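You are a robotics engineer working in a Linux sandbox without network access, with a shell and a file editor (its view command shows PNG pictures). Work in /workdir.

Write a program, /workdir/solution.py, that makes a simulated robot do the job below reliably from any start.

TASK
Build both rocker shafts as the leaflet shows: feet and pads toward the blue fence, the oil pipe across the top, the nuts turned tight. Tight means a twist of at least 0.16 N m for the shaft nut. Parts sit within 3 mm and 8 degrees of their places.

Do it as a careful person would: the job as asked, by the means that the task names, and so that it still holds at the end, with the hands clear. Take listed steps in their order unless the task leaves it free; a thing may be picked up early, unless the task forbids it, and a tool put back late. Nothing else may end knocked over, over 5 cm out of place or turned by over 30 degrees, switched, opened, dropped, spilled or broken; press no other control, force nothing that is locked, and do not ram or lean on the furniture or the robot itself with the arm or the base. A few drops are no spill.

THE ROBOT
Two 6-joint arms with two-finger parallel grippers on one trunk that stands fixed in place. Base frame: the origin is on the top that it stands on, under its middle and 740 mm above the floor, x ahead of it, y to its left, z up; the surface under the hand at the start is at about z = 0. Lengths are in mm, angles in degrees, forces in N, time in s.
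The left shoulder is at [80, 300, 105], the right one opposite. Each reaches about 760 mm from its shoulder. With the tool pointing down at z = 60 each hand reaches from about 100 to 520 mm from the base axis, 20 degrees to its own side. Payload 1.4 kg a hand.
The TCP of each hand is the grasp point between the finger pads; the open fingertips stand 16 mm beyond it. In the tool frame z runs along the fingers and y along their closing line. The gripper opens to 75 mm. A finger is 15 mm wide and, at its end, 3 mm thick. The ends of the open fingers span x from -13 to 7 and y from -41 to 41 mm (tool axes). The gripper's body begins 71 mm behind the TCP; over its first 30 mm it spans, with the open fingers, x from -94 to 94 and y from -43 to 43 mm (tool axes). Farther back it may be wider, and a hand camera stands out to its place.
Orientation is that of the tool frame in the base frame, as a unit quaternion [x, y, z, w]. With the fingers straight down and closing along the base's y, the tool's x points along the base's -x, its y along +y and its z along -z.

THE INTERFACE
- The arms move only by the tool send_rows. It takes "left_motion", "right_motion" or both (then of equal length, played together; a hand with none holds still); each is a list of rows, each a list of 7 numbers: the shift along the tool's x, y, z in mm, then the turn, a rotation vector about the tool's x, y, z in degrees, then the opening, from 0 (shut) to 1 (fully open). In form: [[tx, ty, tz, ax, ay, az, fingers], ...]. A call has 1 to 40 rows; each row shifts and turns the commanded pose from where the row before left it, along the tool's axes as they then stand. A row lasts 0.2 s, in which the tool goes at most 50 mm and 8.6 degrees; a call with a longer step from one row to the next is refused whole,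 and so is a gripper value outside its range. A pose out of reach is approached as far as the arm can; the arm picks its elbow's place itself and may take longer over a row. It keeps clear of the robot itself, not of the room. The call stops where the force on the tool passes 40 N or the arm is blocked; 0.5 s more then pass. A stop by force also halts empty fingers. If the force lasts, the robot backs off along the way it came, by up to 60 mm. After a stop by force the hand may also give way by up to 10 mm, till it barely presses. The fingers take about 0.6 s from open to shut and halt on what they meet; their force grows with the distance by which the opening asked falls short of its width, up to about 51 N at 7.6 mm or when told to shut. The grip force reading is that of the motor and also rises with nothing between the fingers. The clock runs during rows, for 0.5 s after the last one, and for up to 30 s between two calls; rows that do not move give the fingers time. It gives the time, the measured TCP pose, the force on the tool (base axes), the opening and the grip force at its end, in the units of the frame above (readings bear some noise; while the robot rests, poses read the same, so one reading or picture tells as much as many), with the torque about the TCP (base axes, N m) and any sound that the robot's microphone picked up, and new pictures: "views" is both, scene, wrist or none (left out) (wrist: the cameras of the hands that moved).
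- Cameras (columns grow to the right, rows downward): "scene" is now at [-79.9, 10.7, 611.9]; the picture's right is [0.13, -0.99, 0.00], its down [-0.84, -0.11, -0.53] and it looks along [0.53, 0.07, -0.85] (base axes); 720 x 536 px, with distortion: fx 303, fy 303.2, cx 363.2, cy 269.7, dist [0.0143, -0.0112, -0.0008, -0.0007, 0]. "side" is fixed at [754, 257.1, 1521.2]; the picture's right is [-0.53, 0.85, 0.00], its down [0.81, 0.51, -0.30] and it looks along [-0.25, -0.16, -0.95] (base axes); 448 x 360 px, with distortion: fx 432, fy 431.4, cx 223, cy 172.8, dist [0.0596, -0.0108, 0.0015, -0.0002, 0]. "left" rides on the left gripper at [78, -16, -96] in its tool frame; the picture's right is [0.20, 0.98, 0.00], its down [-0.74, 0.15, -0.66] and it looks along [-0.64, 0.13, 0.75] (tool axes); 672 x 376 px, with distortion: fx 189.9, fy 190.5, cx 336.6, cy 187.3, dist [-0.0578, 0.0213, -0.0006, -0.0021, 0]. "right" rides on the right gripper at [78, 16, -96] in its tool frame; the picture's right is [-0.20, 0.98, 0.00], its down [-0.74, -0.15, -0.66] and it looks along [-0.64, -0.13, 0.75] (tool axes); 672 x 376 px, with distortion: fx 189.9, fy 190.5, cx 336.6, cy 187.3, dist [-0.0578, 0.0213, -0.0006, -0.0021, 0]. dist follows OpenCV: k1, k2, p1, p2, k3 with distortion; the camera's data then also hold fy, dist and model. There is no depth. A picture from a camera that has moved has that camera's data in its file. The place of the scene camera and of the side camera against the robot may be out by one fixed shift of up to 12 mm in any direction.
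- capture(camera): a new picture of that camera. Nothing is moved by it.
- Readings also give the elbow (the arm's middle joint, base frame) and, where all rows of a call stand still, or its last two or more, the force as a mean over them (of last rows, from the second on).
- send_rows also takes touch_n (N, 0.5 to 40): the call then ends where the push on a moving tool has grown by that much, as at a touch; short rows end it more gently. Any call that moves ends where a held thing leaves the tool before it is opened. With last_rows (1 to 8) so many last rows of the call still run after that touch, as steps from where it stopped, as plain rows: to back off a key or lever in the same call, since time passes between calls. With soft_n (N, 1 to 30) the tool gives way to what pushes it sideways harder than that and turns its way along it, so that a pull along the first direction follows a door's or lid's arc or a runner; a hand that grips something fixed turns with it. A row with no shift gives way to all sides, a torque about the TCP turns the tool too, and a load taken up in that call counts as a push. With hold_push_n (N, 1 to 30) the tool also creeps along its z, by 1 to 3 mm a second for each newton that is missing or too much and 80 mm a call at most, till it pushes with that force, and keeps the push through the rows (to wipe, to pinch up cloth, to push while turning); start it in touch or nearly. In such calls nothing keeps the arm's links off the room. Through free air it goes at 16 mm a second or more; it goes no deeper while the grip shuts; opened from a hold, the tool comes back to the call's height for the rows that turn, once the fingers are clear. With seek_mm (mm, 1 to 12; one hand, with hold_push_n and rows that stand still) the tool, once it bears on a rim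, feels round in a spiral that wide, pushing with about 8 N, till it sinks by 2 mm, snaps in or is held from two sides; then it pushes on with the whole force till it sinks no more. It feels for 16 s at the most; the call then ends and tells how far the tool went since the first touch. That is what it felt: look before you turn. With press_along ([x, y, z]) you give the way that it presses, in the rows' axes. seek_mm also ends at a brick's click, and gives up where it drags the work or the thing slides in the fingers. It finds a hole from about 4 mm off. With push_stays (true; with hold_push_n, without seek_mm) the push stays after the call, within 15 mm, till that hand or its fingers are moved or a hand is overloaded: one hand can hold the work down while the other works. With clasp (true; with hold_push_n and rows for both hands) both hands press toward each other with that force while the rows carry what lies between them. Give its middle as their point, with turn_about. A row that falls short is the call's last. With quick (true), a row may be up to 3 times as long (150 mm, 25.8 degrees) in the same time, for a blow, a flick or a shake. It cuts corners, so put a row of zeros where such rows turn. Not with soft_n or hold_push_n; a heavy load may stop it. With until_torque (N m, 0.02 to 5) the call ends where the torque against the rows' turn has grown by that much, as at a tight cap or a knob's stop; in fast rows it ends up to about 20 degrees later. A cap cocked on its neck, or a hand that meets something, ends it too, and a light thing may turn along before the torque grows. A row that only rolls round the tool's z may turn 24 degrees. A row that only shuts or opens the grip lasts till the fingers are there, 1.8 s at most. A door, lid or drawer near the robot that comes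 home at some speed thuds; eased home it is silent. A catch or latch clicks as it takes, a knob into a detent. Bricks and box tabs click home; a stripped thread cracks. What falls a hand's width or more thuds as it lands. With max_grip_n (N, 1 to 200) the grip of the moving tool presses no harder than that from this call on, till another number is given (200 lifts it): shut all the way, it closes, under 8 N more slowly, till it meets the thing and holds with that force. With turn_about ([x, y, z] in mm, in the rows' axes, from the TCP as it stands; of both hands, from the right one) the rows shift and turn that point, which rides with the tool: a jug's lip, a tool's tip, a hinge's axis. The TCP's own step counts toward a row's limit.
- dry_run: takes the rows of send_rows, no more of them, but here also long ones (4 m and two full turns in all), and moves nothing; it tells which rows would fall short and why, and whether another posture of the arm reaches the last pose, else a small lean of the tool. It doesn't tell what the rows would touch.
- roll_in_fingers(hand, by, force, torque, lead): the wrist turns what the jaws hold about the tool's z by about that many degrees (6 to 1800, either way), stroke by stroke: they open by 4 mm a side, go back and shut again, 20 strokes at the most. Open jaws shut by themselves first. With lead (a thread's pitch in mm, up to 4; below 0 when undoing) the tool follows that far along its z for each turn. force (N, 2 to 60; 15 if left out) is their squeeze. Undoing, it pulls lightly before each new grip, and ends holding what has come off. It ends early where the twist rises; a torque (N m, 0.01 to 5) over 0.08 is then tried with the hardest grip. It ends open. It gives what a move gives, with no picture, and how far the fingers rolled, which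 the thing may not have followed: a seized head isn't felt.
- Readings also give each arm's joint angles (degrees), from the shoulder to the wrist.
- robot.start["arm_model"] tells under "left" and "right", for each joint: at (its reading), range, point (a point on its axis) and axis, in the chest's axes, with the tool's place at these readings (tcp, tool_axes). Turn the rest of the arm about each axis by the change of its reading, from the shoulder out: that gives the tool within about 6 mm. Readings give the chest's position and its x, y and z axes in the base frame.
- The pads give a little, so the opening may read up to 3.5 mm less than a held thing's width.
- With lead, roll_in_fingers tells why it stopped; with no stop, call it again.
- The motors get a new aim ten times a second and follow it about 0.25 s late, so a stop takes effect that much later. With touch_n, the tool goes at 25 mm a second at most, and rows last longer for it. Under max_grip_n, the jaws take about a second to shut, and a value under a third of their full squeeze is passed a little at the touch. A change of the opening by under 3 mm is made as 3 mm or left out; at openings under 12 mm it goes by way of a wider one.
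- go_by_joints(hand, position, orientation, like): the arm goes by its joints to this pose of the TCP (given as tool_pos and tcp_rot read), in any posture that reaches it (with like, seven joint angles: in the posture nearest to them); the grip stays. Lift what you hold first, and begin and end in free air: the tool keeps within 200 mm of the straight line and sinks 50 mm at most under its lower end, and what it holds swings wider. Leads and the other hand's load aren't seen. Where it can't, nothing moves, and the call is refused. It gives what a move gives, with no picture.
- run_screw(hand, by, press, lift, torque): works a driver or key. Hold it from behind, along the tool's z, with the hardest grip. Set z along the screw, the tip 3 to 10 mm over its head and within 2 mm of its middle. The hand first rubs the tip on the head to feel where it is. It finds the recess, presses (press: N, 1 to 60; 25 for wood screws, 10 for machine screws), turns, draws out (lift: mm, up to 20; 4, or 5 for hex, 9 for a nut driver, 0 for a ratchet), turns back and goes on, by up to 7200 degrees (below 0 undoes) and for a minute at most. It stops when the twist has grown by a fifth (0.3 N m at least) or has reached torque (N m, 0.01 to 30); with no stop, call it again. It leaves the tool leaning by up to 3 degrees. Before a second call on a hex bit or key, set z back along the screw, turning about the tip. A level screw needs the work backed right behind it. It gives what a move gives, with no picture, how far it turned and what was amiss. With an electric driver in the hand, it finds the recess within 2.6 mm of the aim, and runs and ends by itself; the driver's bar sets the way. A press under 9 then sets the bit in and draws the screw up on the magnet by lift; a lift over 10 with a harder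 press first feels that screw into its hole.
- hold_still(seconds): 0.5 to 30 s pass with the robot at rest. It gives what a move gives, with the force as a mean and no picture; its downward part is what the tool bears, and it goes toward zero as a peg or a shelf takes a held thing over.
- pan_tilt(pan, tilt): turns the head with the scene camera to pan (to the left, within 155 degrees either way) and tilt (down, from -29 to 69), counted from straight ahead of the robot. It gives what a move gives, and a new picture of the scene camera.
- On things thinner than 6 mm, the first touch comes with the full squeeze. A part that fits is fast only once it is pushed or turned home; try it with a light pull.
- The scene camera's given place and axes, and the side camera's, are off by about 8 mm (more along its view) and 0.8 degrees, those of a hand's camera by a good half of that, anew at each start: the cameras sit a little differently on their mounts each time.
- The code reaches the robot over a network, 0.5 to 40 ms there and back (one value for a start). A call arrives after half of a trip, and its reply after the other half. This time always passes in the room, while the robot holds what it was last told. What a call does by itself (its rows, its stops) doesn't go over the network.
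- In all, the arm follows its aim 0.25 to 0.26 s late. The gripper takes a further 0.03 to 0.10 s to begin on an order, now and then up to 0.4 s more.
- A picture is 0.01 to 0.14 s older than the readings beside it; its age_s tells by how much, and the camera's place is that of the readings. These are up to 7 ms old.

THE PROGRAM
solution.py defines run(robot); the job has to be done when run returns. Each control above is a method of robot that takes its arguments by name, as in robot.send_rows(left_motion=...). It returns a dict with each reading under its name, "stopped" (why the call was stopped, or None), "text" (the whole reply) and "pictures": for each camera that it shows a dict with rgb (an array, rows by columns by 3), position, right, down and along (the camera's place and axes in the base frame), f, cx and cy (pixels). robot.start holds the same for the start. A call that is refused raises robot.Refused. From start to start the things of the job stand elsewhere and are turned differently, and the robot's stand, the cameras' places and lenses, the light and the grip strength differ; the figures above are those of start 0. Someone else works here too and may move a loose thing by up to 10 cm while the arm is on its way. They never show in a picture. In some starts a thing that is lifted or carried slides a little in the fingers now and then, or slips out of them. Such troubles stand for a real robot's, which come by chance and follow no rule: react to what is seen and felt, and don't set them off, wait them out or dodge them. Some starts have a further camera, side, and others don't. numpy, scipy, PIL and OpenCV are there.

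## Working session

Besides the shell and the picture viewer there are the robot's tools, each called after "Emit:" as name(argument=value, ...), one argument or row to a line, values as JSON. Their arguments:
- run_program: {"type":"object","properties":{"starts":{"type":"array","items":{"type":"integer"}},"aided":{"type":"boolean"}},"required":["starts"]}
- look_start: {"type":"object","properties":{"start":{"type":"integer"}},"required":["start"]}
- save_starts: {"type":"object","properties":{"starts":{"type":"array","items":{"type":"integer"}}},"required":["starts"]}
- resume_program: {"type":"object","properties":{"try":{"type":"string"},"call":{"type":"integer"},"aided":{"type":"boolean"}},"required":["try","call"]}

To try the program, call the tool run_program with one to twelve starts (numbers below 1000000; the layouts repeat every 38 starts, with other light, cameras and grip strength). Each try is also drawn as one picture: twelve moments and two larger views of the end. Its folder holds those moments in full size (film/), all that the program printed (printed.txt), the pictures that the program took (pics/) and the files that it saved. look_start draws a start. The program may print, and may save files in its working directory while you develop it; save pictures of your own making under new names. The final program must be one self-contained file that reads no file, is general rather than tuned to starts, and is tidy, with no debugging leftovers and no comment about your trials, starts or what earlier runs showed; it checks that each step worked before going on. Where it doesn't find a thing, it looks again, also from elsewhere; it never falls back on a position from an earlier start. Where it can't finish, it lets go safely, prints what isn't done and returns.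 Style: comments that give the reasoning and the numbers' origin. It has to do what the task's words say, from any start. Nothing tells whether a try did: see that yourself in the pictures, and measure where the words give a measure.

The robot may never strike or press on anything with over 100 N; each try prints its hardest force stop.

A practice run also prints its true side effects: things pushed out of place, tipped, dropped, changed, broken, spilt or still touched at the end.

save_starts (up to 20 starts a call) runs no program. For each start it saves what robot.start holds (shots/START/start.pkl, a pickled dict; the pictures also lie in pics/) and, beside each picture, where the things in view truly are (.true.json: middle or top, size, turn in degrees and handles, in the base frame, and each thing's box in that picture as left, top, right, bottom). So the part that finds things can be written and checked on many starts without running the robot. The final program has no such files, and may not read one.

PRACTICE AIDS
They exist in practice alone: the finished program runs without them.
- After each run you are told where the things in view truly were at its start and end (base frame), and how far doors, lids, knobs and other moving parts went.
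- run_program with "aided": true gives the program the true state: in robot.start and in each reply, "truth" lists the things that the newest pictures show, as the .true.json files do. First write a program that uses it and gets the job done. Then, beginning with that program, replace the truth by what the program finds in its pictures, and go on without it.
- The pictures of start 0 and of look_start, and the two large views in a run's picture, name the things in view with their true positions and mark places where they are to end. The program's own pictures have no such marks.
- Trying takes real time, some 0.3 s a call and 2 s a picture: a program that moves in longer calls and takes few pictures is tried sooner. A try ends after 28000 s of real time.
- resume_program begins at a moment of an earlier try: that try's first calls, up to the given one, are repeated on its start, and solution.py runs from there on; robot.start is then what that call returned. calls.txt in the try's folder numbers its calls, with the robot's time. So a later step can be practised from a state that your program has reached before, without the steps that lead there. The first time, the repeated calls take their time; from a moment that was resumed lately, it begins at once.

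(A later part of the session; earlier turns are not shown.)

```bash
cd /workdir; cat src/g_plan.py
```

```text
# ----------------------------------------------------------------------------
# Choosing holds. A part stays level, so one hold has to do both where it lies and where it goes.
# ----------------------------------------------------------------------------
HOVER = 45.0        # the hand looks at a part from this far over its hold
OVER_STUD = STUD_TOP + 14
SPARE = 20.0        # the fingers open this much wider than the part to take it
LET_GO = 7.0        # and this much to let it go next to the fence
NUT_SPARE = 12.0    # and this much to swing round a nut's corners
DRAGS = (40, 65, 100)   # how far a part may be dragged at a time
PASSING_GAP = 42.0  # the opening with which they pass either side of a hub


def above(tools, height):
    """These poses, raised in the plane between the fingers, so that they pass the part."""
    way = (0, 0, 1) - tools[..., 2, 1:2] * tools[..., :3, 1]
    return shifted(tools, height * way / way[..., 2:])


def hover(tools, height=HOVER):
    """Over these poses, and a little toward the hand, so that a far reach grows no farther."""
    return shifted(above(tools, height), -height / 3 * tools[..., :3, 2] * (1, 1, 0))


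def comfort(chain, room, tools, gap):
    """A mark for each of the tool's poses: -inf where it is out of reach or too near something."""
    q = chain.solve(tools)
    marks = np.minimum(leeway(q), 14) / 2
    good = marks > 1
    marks[~good] = -np.inf
    if good.any():
        bulk = room.bulk(chain, q[good])
        tips = room.tips(chain, tools[good], finger_balls(gap[good] if np.ndim(gap) else gap), bench=False)
        marks[good] += np.where((bulk > 5) & (tips > 1.5),
                                np.minimum(bulk, 25) / 2.5 + np.minimum(tips, 8), -np.inf)
        marks[good] -= room.dislike(chain, tools[good])
    return marks


def visit_marks(chain, room, tools, gap):
    """How well the hand comes down to these poses."""
    marks = comfort(chain, room, tools, gap)
    good = np.isfinite(marks)
    marks[good] = np.minimum(marks[good], comfort(chain, room, hover(tools[good]), gap[good] if np.ndim(gap) else gap))
    return marks


def bench_marks(chain, room, kind, frames, wanted=None):
    """marks[frame, turn, hold]: how well the hand takes the part there, or sets it down."""
    frames = frames[:, None] @ flat(0, 0, 0, kind.turns)
    marks = np.full(frames.shape[:2] + (len(kind.holds),), -np.inf)
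    for k in np.flatnonzero(np.isfinite(wanted)) if wanted is not None else range(len(kind.holds)):
        hold = kind.holds[k]
        low = visit_marks(chain, room, hold.at(frames.reshape(-1, 4, 4)), hold.width + SPARE)
        marks[..., k] = low.reshape(frames.shape[:2]) - hold.awkward
    return marks


def shaft_marks(chain, room, kind, seat):
    """marks[turn, hold] for putting a part on its seat, and how far over it the hand must let go.

    The fence and the shaft's top keep the gripper from the lower seats; the part slides the rest.
    """
    heights = np.r_[np.arange(OVER_STUD - seat[2, 3], 0, -4.0), 0]
    marks = np.full((len(kind.turns), len(kind.holds)), -np.inf)
    drops = np.zeros(marks.shape)
    for (i, yaw), (k, hold) in product(enumerate(kind.turns), enumerate(kind.holds)):
        tools = seat @ flat(0, 0, heights, yaw) @ hold.tool
        reach = leeway(chain.solve(tools)).min() if hold.pitch >= 20 else 0
        if reach < 3:
            continue
        clear = np.isfinite(comfort(chain, room, tools, hold.width + LET_GO))
        last = np.argmin(np.r_[clear, False]) - 1
        # The part must be well on the shaft by then; the pipe and the nuts go all the way.
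        if last >= 0 and heights[last] <= max(0, SHOULDER_Z - 25 - seat[2, 3]):
            drops[i, k] = heights[last]
            # A steep hand sees the part and the stud from above, not edge on. A rocker that is held
            # aslant brushes the fingers as it falls, and turns.
            marks[i, k] = (min(reach, 12) - 0.25 * heights[last] - 0.3 * hold.pitch
                           - 1.5 * hold.awkward ** 2 * (heights[last] > 0) - room.dislike(chain, tools[0]))
    return marks, drops


def stand_off(tools):
    """These poses, drawn back level from the shaft."""
    return shifted(tools, -35 * turn(2, heading_of(tools))[..., 0])


def squaring(seat):
    """Ways to push a rocker true: the poses in which both fingertips touch its front, either side of
    the hub, those to start from, and the opening."""
    back = np.c_[FINGER_BACK, 0 * FINGER_Z, FINGER_Z]
    tools = []
    for rot in attitude(90, np.arange(25, 60, 5.0)):
        # The tips reach 9 mm down the rocker's side, which stands 8.7 mm before the shaft.
        edge = back @ rot.T
        reach = np.interp(edge[0, 2] + np.array([0, 9]), edge[:, 2], edge[:, 1]).max()
        tools.append(seat @ pose(rot, (0, -8.7 - reach, 5 - edge[0, 2])))
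    return np.array(tools), shifted(np.array(tools), -12 * seat[:3, 1]), PASSING_GAP


def pressing(seat, kind, along):
    """The same to press a part down, with the fingertips astride the shaft, along mm beyond its axis."""
    heading, pitch = (grid.ravel() for grid in np.meshgrid(np.arange(30, 151, 15.0), np.arange(25, 60, 5.0)))
    rots = attitude(heading, pitch)
    tools = seat @ pose(rots, (0, 0, kind.height) + along * turn(2, heading)[..., 0]
                        - rots @ (FINGER_FACE, 0, FINGER_Z[0]))
    # From as high as it can hang, but not from where the tips could land on the shaft's shoulder.
    rise = np.clip(SHOULDER_Z - 3 - seat[2, 3] - kind.height, 14, 50)
    return tools, shifted(tools, (0, 0, rise)), 2 * SHAFT_RADIUS + 3.4


def best_of(marks):
    """The highest mark and its indices."""
    return (marks.max(), *np.unravel_index(marks.argmax(), marks.shape))


def widest_swing(chain, room, seat):
    """The hold on a nut that can turn it farthest in one stroke: its mark, the hold and the headings."""
    headings = np.arange(-60, 241, 5.0)
    best = (-np.inf, None, None)
    for hold in NUT.holds[1:]:
        marks = np.min([comfort(chain, room, seat @ flat(0, 0, z, headings) @ hold.tool, hold.width + NUT_SPARE)
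                        for z in (0, 12, OVER_STUD - seat[2, 3])], 0)
        for count in (23, 21, 13, 11):      # strokes of 110, 100, 60 or 50 degrees
            spans = np.lib.stride_tricks.sliding_window_view(marks, count).min(1)
            mark = spans.max() + 0.6 * count - 0.2 * hold.pitch
            if mark > best[0]:
                best = (mark, hold, headings[[spans.argmax() + count - 1, spans.argmax()]])
    return best


PADS = np.array([(x, side * 0.01, z, 0) for side in (-1, 1) for x in (3, -3) for z in (14.5, 9)])


class Pinches:
    """Rough holds on a part as it lies, drawn at random. They only have to shift it on the bench, so
    the hand may lean any way and come skewed: the closing fingers turn the part square.

    tools are the tool's poses in the part's frame before the fingers close, held those after it.
    """

    def __init__(self, part, count=40000):
        kind, draw = part.kind, np.random.default_rng(0)
        x, y, z, heading, roll, width = kind.pinches[draw.integers(len(kind.pinches), size=count)].T
        lines = flat(0, 0, 0, draw.choice(kind.turns, count)) @ flat(x, y, z, heading) @ pose(turn(0, roll))
        skews = draw.normal(size=(count, 3)) * (15, 0, 35) * draw.random((count, 1))
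        square = lines @ nudge(np.c_[0 * skews, skews]) @ inv(lines)
        tools = part.frame @ square @ lines @ pose(at=(0, 0, 0), rot=turn(1, draw.uniform(0, 360, count)) @ turn(
            2, draw.choice((0, 180), count))) @ pose(at=(0, 0, -10))
        down = tools[:, 2, 2] < -0.5
        tools, square, skews, width, off = tools[down], square[down], skews[down], width[down], np.hypot(x, y)[down]
        gaps = np.minimum(width + draw.choice((12, 20, 36), len(width)), FULL_GAP)
        ground = max(0, lowest(part.frame, kind.balls)) + draw.uniform(0.5, 3, len(width))
        tools = inv(part.frame) @ above(tools, np.maximum(0, ground - finger_height(tools, gaps))[:, None])
        # How deep the pads of the shallower finger would be in the part, 4 mm on from the touch.
        bite = -kind.gaps(carried(tools, finger_balls(width - 8, PADS))).reshape(-1, 2, 4).min(2).max(1)
        k = np.flatnonzero(bite > 1.4)[:5000]
        clear = np.min([kind.gaps(carried(tools[k], finger_balls(gaps[k], balls))).min(1)
                        for balls in np.array_split(FINGERS, 8)], 0)
        marks = (np.minimum(clear - 6, 0) + 2 * np.minimum(bite[k] - 3.5, 0) - np.abs(skews[k]) @ (0.15, 0, 0.12)
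                 - off[k] / 20)
        k, self.marks = k[clear > 2], marks[clear > 2]
        self.tools, self.held, self.gaps = tools[k], inv(square[k]) @ tools[k], gaps[k]


def finger_height(tools, gaps):
    return lowest(tools, FINGERS) - gaps / 2 * np.abs(tools[:, 2, 1])


def best_shift(chain, room, part, pinches, spots, onward):
    """The best way to bring a part to one of the spots, whose marks are onward: its mark, the pinch's
    number and the part's pose as it is let go.

    A part that has tipped over is put down as nearly upright as the hand can, and falls the rest.
    """
    draw = np.random.default_rng(0)
    taken = pinches.marks + visit_marks(chain, room, part.frame @ pinches.tools, pinches.gaps)
    if not np.isfinite(taken).any() or not len(spots):
        return -np.inf, None, None
    k = draw.choice(np.flatnonzero(np.isfinite(taken)), 30000)
    tilts = draw.uniform(0, lean_of(part.frame), len(k))
    axes = turn(2, draw.uniform(0, 360, len(k)))[..., 0]
    rests = nudge(np.c_[0 * axes, axes * tilts[:, None]])
    rests[:, 2, 3] -= lowest(rests, part.kind.balls)
    drops = np.maximum(0, 0.5 - finger_height(rests @ pinches.held[k], pinches.gaps[k]))
    rests[:, 2, 3] += drops
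    tools, costs = rests @ pinches.held[k], 0.3 * tilts + 0.5 * drops
    fit = (lowest(tools, body_balls(chain.hand)) > 7) & (tools[:, 2, 2] < -0.25) & (np.abs(tools[:, 2, 1]) < 0.85)
    n = draw.choice(np.argsort(np.where(fit, costs - taken[k], np.inf))[:np.clip(fit.sum(), 1, 1000)], 8000)
    j = draw.integers(len(spots), size=len(n))
    goals = spots[j] @ flat(0, 0, 0, draw.choice(part.kind.turns, len(n))) @ rests[n]
    stages = np.array([taken[k[n]], visit_marks(chain, room, goals @ pinches.held[k[n]], pinches.gaps[k[n]]),
                       onward[j]])
    mark, best = best_of(stages.min(0) + 0.1 * stages.sum(0) - costs[n])
    return mark, k[n[best]], goals[best]


def ease(room, points):
    """A mark for places on the bench: with room round them, and neither near an arm nor far from both."""
    gaps = room.gaps(np.c_[points[:, :2], 0 * points[:, :2]], bench=False)
    reach = np.min([norm(points - base, axis=1) for base in BASE.values()], 0)
    return np.minimum(gaps, 100) / 20 - np.abs(reach - 330) / 30


def best_drag(chain, room, part, count=200000):
    """The best way to drag a part that can't be gripped where it lies: the shut fingers reach over one
    of its edges, bear on it and draw back. Gives a mark, the tool's pose in the part's frame, and the way."""
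    kind, draw = part.kind, np.random.default_rng(0)
    balls = carried(part.frame, kind.balls)
    middle = balls[:, :3].mean(0)
    # The tips go beyond an outer edge or into a bore: x, y, the top's height, and how far on at least and most.
    hooks = [(x, y, z + size, 7, 15) for x, y, z, size in balls if z > middle[2] - 0.1]
    if lean_of(part.frame) < 1:
        hooks += [(*(part.frame @ (x, 0, kind.height, 1))[:3], 0, bore - 5) for x, bore in kind.bores] * len(hooks)
    # Drawn at random: the share of that stretch, the heading, the pitch and the roll. Rolled on its
    # side, with the camera out of the way, the hand can lie flatter and reaches farther.
    edges, choice = draw.choice(hooks, count), draw.random((count, 4)) * (1, 360, 68, 360)
    for anew in (True, False):
        ahead = turn(2, choice[:, 1])[..., 0]
        tips = edges[:, :3] + ahead * (edges[:, 3:4] + choice[:, :1] * np.diff(edges[:, 3:])) + (0, 0, 6)
        rots = attitude(choice[:, 1], choice[:, 2]) @ turn(2, choice[:, 3])
        tools = pose(rots, tips - rots @ FINGERS[:4, :3].mean(0))
        k = np.flatnonzero(leeway(chain.solve(tools)) > 2)
        k = k[(norm(tips[k, None, :2] - balls[:, :2], axis=2) - balls[:, 3]).min(1) > 2.5][:10000]
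        if not len(k):
            return -np.inf, None, None
        if anew:    # few may be in reach, so more are drawn round those that are
            k = draw.choice(k, count // 4)
            edges, choice = edges[k], choice[k] + draw.normal(size=(len(k), 4)) * (0.3, 6, 3, 20)
            choice = np.clip(choice, (0, -90, 0, -90), (1, 450, 68, 450))
    k = k[np.isfinite(comfort(chain, room, tools[k], 0))][:2000]
    if not len(k):
        return -np.inf, None, None
    tools, ways, arms = tools[k], -draw.choice(DRAGS, (len(k), 1)) * ahead[k], middle - edges[k, :3]
    marks = np.min([comfort(chain, Room([]), shifted(tools, (0, 0, -6)), 0)]
                   + [visit_marks(chain, room, shifted(tools, share * ways), 0) for share in (0, 0.5, 1)], 0)
    marks[kind.gaps(carried(inv(part.frame) @ tools, FINGERS)).min(1) < 0] = -np.inf
    # Wanted: fingers whose underside falls steeply, a pull in line with the part's middle, a free way.
    fall = lowest(tools, FINGERS[FINGERS[:, 2] == 1]) - lowest(tools, FINGERS[:4])
    swept = room.gaps(carried(pose(at=np.linspace(0, 1, 6)[:, None, None] * ways), balls[::2]), bench=False)
    mark, best = best_of(marks / 2 + 2 * np.minimum(fall, 7) - np.abs(np.cross(arms, ahead[k])[:, 2]) / 5
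                         + np.minimum(swept.min((0, 2)), 4) + 3 * ease(room, middle + ways))
    return mark, inv(part.frame) @ tools[best], ways[best]
```

```bash
cd /workdir; cat src/j_job.py
```

```text
# ----------------------------------------------------------------------------
# The job.
# ----------------------------------------------------------------------------
# The leaflet's steps, each for the IN and the EX shaft.
LAYERS = [(PEDESTAL, PEDESTAL), (WASHER, WASHER), (INLET, EXHAUST), (SLEEVE, SLEEVE),
          (INLET, EXHAUST), (WASHER, WASHER), (PEDESTAL, PEDESTAL), (PIPE,), (NUT, NUT)]
STEPS = [(kind, shaft) for layer in LAYERS for shaft, kind in enumerate(layer)]
ROCKERS = (INLET, EXHAUST)
ASKEW = 4.0         # a rocker that is turned by more is set true; 8 degrees are allowed
GOOD = 13.0         # a mark from which a part is taken straight to its shaft; the best is 25
SHIFT_COST = 12.0   # what shifting it first takes off the mark
POOR = 4.0          # a mark under which it is rather dragged
TRIES = 10
first = itemgetter(0)


class Work:
    """The fixture, and the parts that are on it so far."""

    def __init__(self, fixture):
        self.fixture, self.fitted, self.tops = fixture, [], [SEAT_Z, SEAT_Z]

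    def seat(self, kind, shaft):
        return self.fixture @ flat(0 if kind is PIPE else SHAFT_X[shaft], 0, self.tops[shaft])

    def needs(self, kind):
        return sum(k is kind for k, _ in STEPS[len(self.fitted):])

    def add(self, part, shaft):
        self.fitted.append(part)
        for k in (0, 1) if part.kind is PIPE else (shaft,):
            self.tops[k] += part.kind.height

    def blocks(self):
        return (fixture_blocks(self.fixture) + [b for x in SHAFT_X for b in shaft_blocks(self.fixture, x)]
                + [b for part in self.fitted for b in part.kind.blocks(part.frame)])

    def blockers(self, frame=np.eye(4), without=None):
        """The fitted parts and, last, the fixture, with their poses in this frame."""
        return [(shape, inv(frame) @ at) for shape, at in
                [(part.kind.shape, part.frame) for part in self.fitted if part is not without]
                + [(fixture_shape(), self.fixture)]]

    def sight(self, arm, view, search=((2, 800, 1.0),)):
        """Correct the arm by the fixture's edges in a picture of its camera; tells whether it could."""
        blockers = self.blockers(self.fixture)[:-1]
        if arm.kind is not None:
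            blockers.append((arm.kind.shape, inv(self.fixture) @ arm.part))
        fit = arm.sight(view, fixture_shape(self.tops), self.fixture, blockers=blockers, search=search)
        note("  fixture", fit.x[:6], fit.support, fit.count, fit=fit)
        good = fit.support > FOUND + 0.05 and fit.count > 40
        if good:
            arm.learn(fit)
        return good

    def measure(self, arm, part, spread=1.0, least=FOUND):
        """How far a part is off its seat (x, y, z, yaw), or None if a picture doesn't show it there."""
        view, kind = arm.look(), part.kind
        self.sight(arm, view)
        camera, blockers = inv(view.frame) @ part.frame, self.blockers(part.frame, part)
        fit = Fit(view, kind.shape, lambda x: camera @ flat(*np.moveaxis(x, -1, 0)),
                  [0.6, 0.6, spread, 25 if kind is NUT else 9 if kind in ROCKERS else 1], blockers)
        fit.search(((1.5, 3000, 1.0),)).refine(CLOSE_WIDTHS)
        # The edges of a thin washer are much like those of the part under it; its brass isn't.
        doubt = colour_doubt(Part(kind, part.frame @ flat(*fit.x)), view, against_bench(view),
                             in_sight(inv(camera)[:3, 3], kind.face, blockers))
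        note("  seated", kind.name, part.frame[2, 3], fit.x, fit.support, fit.count, "colour", doubt, fit=fit)
        return fit.x if fit.support > least and (kind is not WASHER or doubt < 0.2) else None


class Job:
    def __init__(self, robot):
        self.robot = robot
        self.arms = {hand: Hand(robot, hand) for hand in SIDE}
        self.work, self.bench, self.busy, self.head_error = None, None, None, np.eye(4)
        self.setbacks = []
        self.lost_at = {}       # for each kind that has given trouble: where the part was last known
        self.last_place = None  # the same for the part in work

    def room(self, without=None):
        """What is there to keep clear of."""
        return Room(self.work.blocks() + [b for part in self.bench.parts if part is not without
                                          for b in part.kind.blocks(part.frame)], self.bench.big, self.setbacks)

    def airspace(self):
        """The room for travelling: loose parts may have been moved, so all the bench is kept clear of."""
        return Room(self.work.blocks() + [post(0, 0, 2000, 28)], self.bench.big)

    def use(self, arm):
        """One arm works at a time, and the other is parked."""
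        if self.busy not in (None, arm):
            self.busy.travel(PARKING[self.busy.hand], self.airspace(), self.busy.load_balls())
        if arm not in (None, self.busy):
            arm.command = None      # a stop of the other arm may have reset it
        self.busy = arm
        return arm

    # Looking round.
    def head_view(self, pan, tilt):
        return self.without_arms(View(self.robot.pan_tilt(pan=pan, tilt=tilt)["pictures"]["scene"]))

    def without_arms(self, view, own=None):
        """The view with the robot masked; own is the arm that carries the camera."""
        view.cover_blocks(TRUNK[1:])
        for arm in self.arms.values():
            if arm is own:
                view.cover_balls(arm.balls()[len(body_balls(arm.hand)):])
            else:
                view.cover_balls(arm.balls() + (0, 0, 0, 8))
                view.cover(place(inv(view.frame) @ arm.tool, finger_balls(arm.gap + 20)[:, :3]))
        return view

    def head_views(self):
        """The whole bench: its sides with the arms raised ahead, its middle with the arms parked."""
        self.use(None)
        for arm in self.arms.values():
            arm.command = None
            arm.go_through([np.r_[arm.q[0], RAISED[1:]], RAISED])
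        sides = [self.head_view(pan, 55) for pan in (60, -60)]
        for arm in self.arms.values():
            arm.command = None
            arm.go_through([np.r_[PARKING[arm.hand][0], RAISED[1:]], PARKING[arm.hand]])
        return [self.head_view(pan, tilt) for pan, tilt in ((0, 55), (30, 50), (-30, 50))] + sides

    def overlook(self, views):
        self.bench.unseen[:] = 1
        for view in views:
            view.frame = view.frame @ self.head_error
            view.cover_blocks(self.work.blocks())
            self.bench.map_things(view)
        for view in views:
            self.bench.take_in(view, 4.0)

    def take_in(self, arm, view):
        view.cover_blocks(self.work.blocks())
        self.bench.take_in(self.without_arms(view, arm), 2.8)

    def prepare(self):
        """Find the fixture, learn where the arms truly are, and find the parts."""
        support = 0.0
        # As they stand at first, the upper arms hide other parts of the bench than later.
        sides = [self.head_view(pan, 55) for pan in (60, -60)]
        for _ in range(2):
            views = self.head_views() + sides
            for view in views:
                if support < 0.6:
                    found = find_fixture(view)
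                    note("find", found[0], found[1][:2, 3] if found[0] else "")
                    if found[0] > support:
                        support, fixture, self.head_error = found
            if support > 0.4:
                break
        else:
            raise Trouble("the fixture isn't in sight")
        self.work, self.bench = Work(fixture), Bench(fixture)
        self.overlook(views)
        for arm in self.arms.values():
            self.persist(self.calibrate, arm)
        self.persist(self.survey)

    def persist(self, task, *arguments):
        """Looking round does no harm, so after any trouble it is simply begun again."""
        for _ in range(3):
            try:
                return task(*arguments)
            except Trouble as trouble:
                print("Trying again, as %s." % trouble)
                note("TROUBLE", trouble)
                self.recover()
        task(*arguments)

    def calibrate(self, arm):
        """Look at the fixture from five postures, each time that in which the arm is least sure."""
        points = place(self.work.fixture, np.array([(x, y, z) for x in (-110, 0, 100)
                                                    for y, z in ((-40, 17), (27, 145), (27, 17), (-12, 90))], float))
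        postures, quality = lookouts(arm, self.airspace(), points, 5, np.ones(12), self.work.blockers(), 45)
        shown = (quality > 0).sum(1)
        postures, good = list(postures[shown >= min(8, np.sort(shown)[-10:].min())]), 0
        note("calibrate", arm.hand, len(postures))
        for _ in range(min(9, len(postures))):
            marks = ([np.trace(arm.chain.doubt(q)[:3, :3]) for q in postures] if good else
                     -norm((postures - np.median(postures, 0)) * JOINT_TRAVEL, axis=1))
            self.use(arm).travel(postures.pop(np.argmax(marks)), self.airspace())
            view = arm.look()
            good += self.work.sight(arm, view, ((3, 1000, 1.2), (1.5, 600, 0.4)) if good else (
                (6, 4000, 1.2), (4, 2000, 0.5), (2.5, 1500, 0.25), (1.5, 1000, 0.1)))
            if good > 2:
                self.take_in(arm, view)
            if good == 5:
                return
        if not good:
            raise Trouble("the %s hand's camera doesn't find the fixture" % arm.hand)

    def turn_camera_on(self, points, sizes, weights, blockers, move=False):
        """Bring a hand camera to where it shows most of these balls, with move to a new point of
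        view; gives that arm."""
        best = (-1.0, None, None)
        for arm in sorted(self.arms.values(), key=lambda arm: arm is not self.busy):
            postures, quality = lookouts(arm, self.airspace(), points, sizes, weights, blockers)
            # Short ways are preferred, and so is the arm that is out already.
            ways = norm((postures - arm.q) * JOINT_TRAVEL, axis=1)
            marks = quality @ weights * (1 if arm is self.busy else 0.7) / (1 + ways / 3000 + 0.15 * (ways > 0))
            eyes = (arm.chain.tool(postures) @ arm.mount)[:, :3, 3]
            marks[norm(eyes - eyes[0], axis=1) < 90] *= not move
            if marks.max() > best[0]:
                best = (marks.max(), arm, postures[marks.argmax()])
            if best[0] > 0.75 * weights.sum():
                break
        _, arm, posture = best
        note("lookout", arm.hand, best[0] / weights.sum(), norm((posture - arm.q) * JOINT_TRAVEL))
        if (posture != arm.q).any():
            self.use(arm).travel(posture, self.airspace())
        if arm.opening < FULL_GAP:
            self.use(arm).grip(FULL_GAP)
        return arm

    def survey(self, kind=None):
        """Look round with the hands till the parts that are still needed, or those of one kind, are
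        known for sure."""
        bench = self.bench
        needed = {k: self.work.needs(k) for k in KINDS}
        cells = BENCH[::4, ::4].reshape(-1, 3) + (0, 0, 10)
        cells = cells[(block_gaps(self.work.blocks() + TRUNK, np.c_[cells, 0 * cells[:, 0]]) > 5)
                      & bench.has_room(cells) & (cells[:, 0] > 20)
                      & (np.min([norm(cells - b, axis=1) for b in BASE.values()], 0) < 800)]
        for _ in range(14):
            seen = Counter(part.kind for part in bench.parts)
            sure = Counter(part.kind for part in bench.parts if part.trust >= 1)
            open_kinds = [k for k in ([kind] if kind else KINDS) if sure[k] != needed[k]]
            doubtful = [part for part in bench.parts if part.trust < 1 or sure[part.kind] > needed[part.kind]]
            note("survey", [(k.name[:3], seen[k], sure[k], needed[k]) for k in open_kinds])
            if not open_kinds:
                break
            discs = np.vstack([np.zeros((0, 3))] + [part.outline() for part in doubtful])
            points = np.vstack([cells, np.c_[discs[:, :2], np.full(len(discs), 15)]])
            # Missing parts are sought near the work first; a doubtful part counts like 60 such cells.
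            near = 1 / (1 + (norm(cells - self.work.fixture[:3, 3], axis=1) / 480) ** 6)
            weights = np.r_[near * (1.5 if any(seen[k] < needed[k] for k in open_kinds) else 0.05),
                            [(60 if part.kind in open_kinds else 10) * min(part.trust, 1) ** 3 / len(part.kind.discs)
                             for part in doubtful for _ in part.kind.discs]]
            weights = weights * bench.look_up(bench.unseen, points)
            arm = self.turn_camera_on(points, np.r_[np.full(len(cells), 20), discs[:, 2] + 10], weights,
                                      self.work.blockers(), True)
            view = arm.look()
            self.work.sight(arm, view)
            self.take_in(arm, view)

    def examine(self, kind, spots):
        """Look closely from two sides for a part that lies in any way at one of these spots."""
        points = np.vstack([np.c_[circle(x, y, 0.7 * kind.radius, 6), np.full(6, z + 12)] for x, y, z in spots])
        views = []
        for move in (False, True):
            arm = self.turn_camera_on(points, 18, np.ones(len(points)), self.work.blockers(), move)
            views.append(self.without_arms(arm.look(), arm))
            self.work.sight(arm, views[-1])
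        # Known parts are masked; but where a kind is one too many, that may be the fallen part.
        known = [part for part in self.bench.parts if part.trust >= LIKELY]
        known = [b for part in known if self.bench.count(part.kind) <= self.work.needs(part.kind)
                 for b in part.kind.blocks(part.frame)]
        evidence, part = find_fallen([view.without(known) for view in views], kind, spots, self.work)
        note("examine", kind.name, spots[0], evidence, *([] if part is None else ["at", part.frame[:3, 3], "lean", lean_of(part.frame), "yaw", yaw_of(part.frame), np.array(part.features) * 10]), parts=(views[1], [] if part is None else [part]))
        for view in views:
            self.bench.take_in(view.without(self.work.blocks()), 2.8)
        # A piece of another part may look like it, but then that one explains more.
        if part is not None and all(fit_twice(views, other.kind, other.frame, ())[0] < evidence + 2
                                    for other in self.bench.parts if other.kind is not kind and other.overlaps(part)):
            self.bench.parts = without_doubles([part] + self.bench.parts)

    def hiding_places(self, kind):
        """Where a fallen part may be: near where it was lost, on the fixture's plate, anywhere."""
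        known = self.work.blocks() + TRUNK + [block(pose(at=base), -45, 45, -110, 110, 9) for base in BASE.values()]
        for reach in (250, 2000):
            for _ in range(5):
                spot = self.bench.stray(known, self.lost_at[kind], reach, kind.radius)
                if spot is not None:
                    known.append(post(*spot[:2], 15 + kind.radius / 2, 9))
                    yield [spot]
            if reach < 2000:
                for side in (-1, 1):
                    yield place(self.work.fixture, np.array([(side * x, -10, PLATE[5]) for x in (20, 65, 110)]))
                self.survey(kind)

    def seek(self, kind):
        """Look for a part that is lacking; tells whether all of its kind are there then."""
        def complete():
            return self.bench.count(kind) >= self.work.needs(kind)

        for spots in () if complete() else self.hiding_places(kind):
            if not complete():
                self.examine(kind, spots)
            if complete():
                break
        return complete()

    # Planning.
    def free_spots(self, kind, without, count):
        """Poses on the bench with room all round for a part of this kind."""
        draw = np.random.default_rng(len(self.work.fitted))
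        spots = np.c_[draw.uniform(120, 520, 2000), draw.uniform(-450, 450, 2000), np.zeros(2000),
                      np.full(2000, (norm(kind.discs[:, :2], axis=1) + kind.discs[:, 2]).max())]
        gaps = self.room(without).gaps(spots, bench=False)
        spots = spots[(gaps > 22) & self.bench.is_bare(spots)][:count]
        return flat(*spots[:, :3].T, draw.uniform(0, 360, len(spots)))

    def plan_fit(self, part, seat, shaft):
        """The best way to take a part straight to its seat; shaft holds each arm's shaft_marks.

        Gives a mark, the arm, the turn that it takes the part by, the hold, the pose on the shaft and
        the drop.
        """
        kind, ways = part.kind, [(-np.inf,)]
        for arm, (fits, drops) in shaft.items() if lean_of(part.frame) < 1 else ():
            marks = bench_marks(arm.chain, self.room(part), kind, part.frame[None], fits.max(0))[0]
            if kind is WASHER and part.frame[2, 3] > 0:
                # The rack runs along the fence; closing aslant would pinch it.
                marks[np.abs(wrap(kind.turns + yaw_of(inv(seat) @ part.frame), 90)) > 18] = -np.inf
            mark, k = best_of(marks.max(0) + fits.max(0) + (arm is self.busy))
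            i = fits[:, k].argmax()
            ways.append((mark, arm, kind.turns[marks[:, k].argmax()], kind.holds[k],
                         seat @ flat(0, 0, 0, kind.turns[i]), drops[i, k]))
        return max(ways, key=first)

    def plan_shift(self, part, shaft):
        """The best way to move a part to where it can be taken well: a mark, the arm, the pinches,
        the number of the one to use, and the goal."""
        kind, room, pinches = part.kind, self.room(part), Pinches(part)
        spots = self.free_spots(kind, part, 150 if len(kind.turns) < 3 else 40)
        onward = np.max([(bench_marks(arm.chain, room, kind, spots, fits.max(0)) + fits.max(0)).max((1, 2))
                         for arm, (fits, _) in shaft.items()], 0)
        best = np.argsort(-onward)[:30]
        # Failing those, it goes to a halfway stop.
        for goals in ((spots[best], onward[best]), (spots, ease(room, spots[:, :3, 3]))):
            mark, k, goal, arm = max([(*best_shift(arm.chain, room, part, pinches, *goals), arm) for arm in shaft],
                                     key=first)
            if np.isfinite(mark):
                break
        return mark - SHIFT_COST, arm, pinches, k, goal

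    def plan_drag(self, part):
        """The same for dragging it: a mark, the arm, the tool's pose on the part, and the way."""
        mark, tool, way, arm = max([(*best_drag(arm.chain, self.room(part), part), arm)
                                    for arm in self.arms.values()], key=first)
        # It doesn't right a part that has tipped over, so for that it is the last resort.
        return min(mark / 4, POOR) - lean_of(part.frame), arm, tool, way

    # Doing.
    def candidates(self, kind):
        """The parts of this kind that can be trusted most."""
        if not 0 < self.bench.count(kind, 1) <= self.work.needs(kind):
            self.survey(kind)
        parts = [part for part in self.bench.parts if part.kind is kind]
        if not parts:
            raise Trouble("no %s is in sight" % kind.name)
        # One that has tipped over may be in the way, so it comes first.
        return ([part for part in parts if lean_of(part.frame) >= 1]
                or [part for part in parts if part.trust >= min(1, max(other.trust for other in parts))])

    def put_on(self, kind, seat):
        """Bring a part to its shaft, by way of a better place on the bench where that is needed."""
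        for _ in range(8):
            parts = self.candidates(kind)
            shaft = {arm: shaft_marks(arm.chain, self.room(), kind, seat) for arm in self.arms.values()}
            ideal = max(fits.max() for fits, _ in shaft.values())
            if not np.isfinite(ideal):
                raise Trouble("the seat of the %s can't be reached" % kind.name)
            shaft = {arm: (fits - ideal, drops) for arm, (fits, drops) in shaft.items()}
            ways = [(*self.plan_fit(part, seat, shaft), part, None) for part in parts]
            note("plan", kind.name, [round(w[0]) if np.isfinite(w[0]) else None for w in ways])
            if max(ways, key=first)[0] < GOOD:
                ways += [(*self.plan_shift(part, shaft), part, Hand.shift) for part in parts]
            if max(ways, key=first)[0] < POOR:
                ways += [(*self.plan_drag(part), part, Hand.drag) for part in parts]
            mark, *way, part, move = max(ways, key=first)
            self.bench.parts.remove(part)
            self.last_place = part.frame[:3, 3]
            if not np.isfinite(mark):
                raise Trouble("no %s can be reached" % kind.name)
            if kind in self.lost_at and part.trust < EXAMINED:
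                # It may be one that has fallen, and look upright though it lies on its back.
                self.examine(kind, [self.last_place])
                for other in self.bench.parts:
                    if other.kind is kind and other.overlaps(part):
                        other.trust = EXAMINED
                continue
            if move is None:
                arm, turn_by, hold, goal, drop = way
                note("  chosen", mark, arm.hand, part.frame[:2, 3], "pitch", hold.pitch, "heading", heading_of(hold.tool), "to", goal[:2, 3], yaw_of(goal), "drop", drop)
                self.use(arm).take(part, turn_by, hold, self.airspace())
                self.last_place = seat[:3, 3]
                return arm.thread(self.work, goal, drop, self.airspace())
            arm, *way = way
            note("  shift", mark, arm.hand, part.frame[:2, 3], "lean", lean_of(part.frame), *(["tool", (part.frame @ way[0].tools[way[1]])[2, :3].round(2), "at", way[0].tools[way[1]][:3, 3], "skew", six(way[0].tools[way[1]] @ inv(way[0].held[way[1]]))[3:], "gap", way[0].gaps[way[1]], "to", way[2][:3, 3], "lean", lean_of(way[2])] if move is Hand.shift else ["DRAG", (part.frame @ way[0])[2, :3].round(2), way[0][:3, 3], way[1]]))
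            self.last_place = place(move(self.use(arm), part, *way, self.airspace()), kind.centre[None])[0] * (1, 1, 0)
            self.examine(kind, [self.last_place])
        raise Trouble("the %s can't be got into a good grip" % kind.name)

    def inspect(self, part):
        """How far a part is off its seat, or None if it isn't there from two points of view."""
        kind = part.kind
        if kind is NUT:     # it may be anywhere on its thread
            part = Part(NUT, shifted(part.frame, (0, 0, 8)))
        rims = kind.shape.points[(kind.shape.radii == 0) & (kind.shape.points[:, 2] > kind.height / 2)]
        # A rocker's turn shows in its ends.
        weights = 1 + (kind in ROCKERS) * np.abs(rims[:, 0]) / 10
        for move in (False, True):
            arm = self.turn_camera_on(place(part.frame, rims), 4, weights, self.work.blockers(without=part), move)
            # Deep in a stack, a part lies in the shade and shows fewer of its edges.
            off = self.work.measure(arm, part, 5 if kind is NUT else 1, 0.4 if part in self.work.fitted else FOUND)
            # The pipe need only be well on its studs, as the nuts draw it down.
            if off is not None and (kind is NUT or abs(off[2]) < (4.5 if kind is PIPE else 2.5)):
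                return off
        return None

    def push(self, tools, starts, gap):
        """Push a part on its shaft, in the best of these ways."""
        def marks(arm):
            poses = (starts, stand_off(starts)) + (tools,) * (gap < PASSING_GAP)
            return np.min([comfort(arm.chain, self.room(), at, max(gap, 30)) for at in poses], 0)

        mark, k, arm = max(((*best_of(marks(arm) + 3 * (arm is self.busy)), arm) for arm in self.arms.values()),
                           key=first)
        if not np.isfinite(mark):
            raise Trouble("the fingers can't get at the shaft")
        self.use(arm).push(self.work, tools[k], starts[k], gap, self.airspace())

    def bring_home(self, part):
        """A part that slides down its shaft may cock and hang there. Gives how far off its seat it ends."""
        off = self.inspect(part)
        for along in (0, -6, 6) if part.kind not in (PIPE, NUT) else ():
            if off is None:
                self.push(*pressing(part.frame, part.kind, along))
                off = self.inspect(part)
        if off is None:
            raise Trouble("the %s isn't on its seat" % part.kind.name)
        return off

    def set_true(self, part, off):
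        """A rocker is free on its shaft and may turn as it slides down. Tells whether it ends true."""
        for _ in range(4):
            try:
                off = self.inspect(part) if off is None else off
                if off is None or abs(off[3]) <= ASKEW:
                    break
                self.push(*squaring(part.frame))
                off = self.inspect(part)
            except Trouble as trouble:
                note("TROUBLE", trouble)
                self.recover()
        return off is not None and abs(off[3]) < 7

    def tighten(self, seat):
        ways = {arm: widest_swing(arm.chain, self.room(), seat) for arm in self.arms.values()}
        arm = max(ways, key=lambda arm: ways[arm][0])
        note("  swing", arm.hand, ways[arm][0], ways[arm][1].pitch, ways[arm][2])
        twist = self.use(arm).tighten(self.work, seat, *ways[arm][1:], self.airspace())
        print("A nut is tight, at %.2f N m." % twist)

    def recover(self):
        """Get the hand clear and empty; what it still holds goes back to where it lay."""
        arm = self.busy
        if arm is None:
            return
        if arm.bound_for is not None:
            self.setbacks.append((arm.hand, arm.chain.tool(arm.bound_for)))
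        if arm.kind is not None:
            self.last_place = (arm.source if arm.grips() else arm.part)[:3, 3]
        if arm.kind is None or not arm.grips():
            arm.let_go(max(LET_GO, arm.opening - arm.width))
        arm.back_out()
        if arm.kind is not None:
            arm.set_down(arm.source, self.airspace())

    def step(self, kind, shaft):
        """One step of the leaflet. After any trouble the bench is looked at anew."""
        part, on = Part(kind, self.work.seat(kind, shaft)), False
        self.last_place = part.frame[:3, 3] + (100, 0, 0)
        for tries in range(TRIES):
            try:
                if tries:
                    self.recover()
                    self.lost_at[kind] = self.last_place * (1, 1, 0)
                    self.overlook(self.head_views())
                    # What was let go at the shaft and lies nowhere else, hangs on it.
                    on = norm((self.last_place - part.frame[:3, 3])[:2]) < 20
                    if not on or self.inspect(part) is None:
                        on &= not self.seek(kind)
                if not on:
                    self.put_on(kind, part.frame)
                off = self.bring_home(part)
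                if kind is NUT:
                    self.tighten(part.frame)
                break
            except Trouble as trouble:
                print("Trying again, as %s." % trouble)
                note("TROUBLE", trouble)
        else:
            raise Trouble("the %s couldn't be fitted" % kind.name)
        self.work.add(part, shaft)
        if kind in ROCKERS:     # now, as the parts over it will be in the way
            self.set_true(part, off)

    def check_rockers(self):
        """Set all the rockers true; gives those that aren't."""
        return [part for part in self.work.fitted if part.kind in ROCKERS and not self.set_true(part, None)]


def run(robot):
    job = Job(robot)
    try:
        job.prepare()
        for kind, shaft in STEPS:
            if (kind, shaft) == (NUT, 0):
                job.check_rockers()     # while nothing clamps them
            job.step(kind, shaft)
        for part in job.check_rockers():
            print("Not done: an %s couldn't be set true." % part.kind.name)
    except Trouble as trouble:
        left = STEPS[len(job.work.fitted) if job.work else 0:]
        print("Stopped, as %s. Not fitted: %s." % (trouble, ", ".join(kind.name for kind, _ in left)))
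    try:
        job.recover()
        job.use(None)
    except Trouble as trouble:
        print("The arm isn't parked, as %s." % trouble)
```

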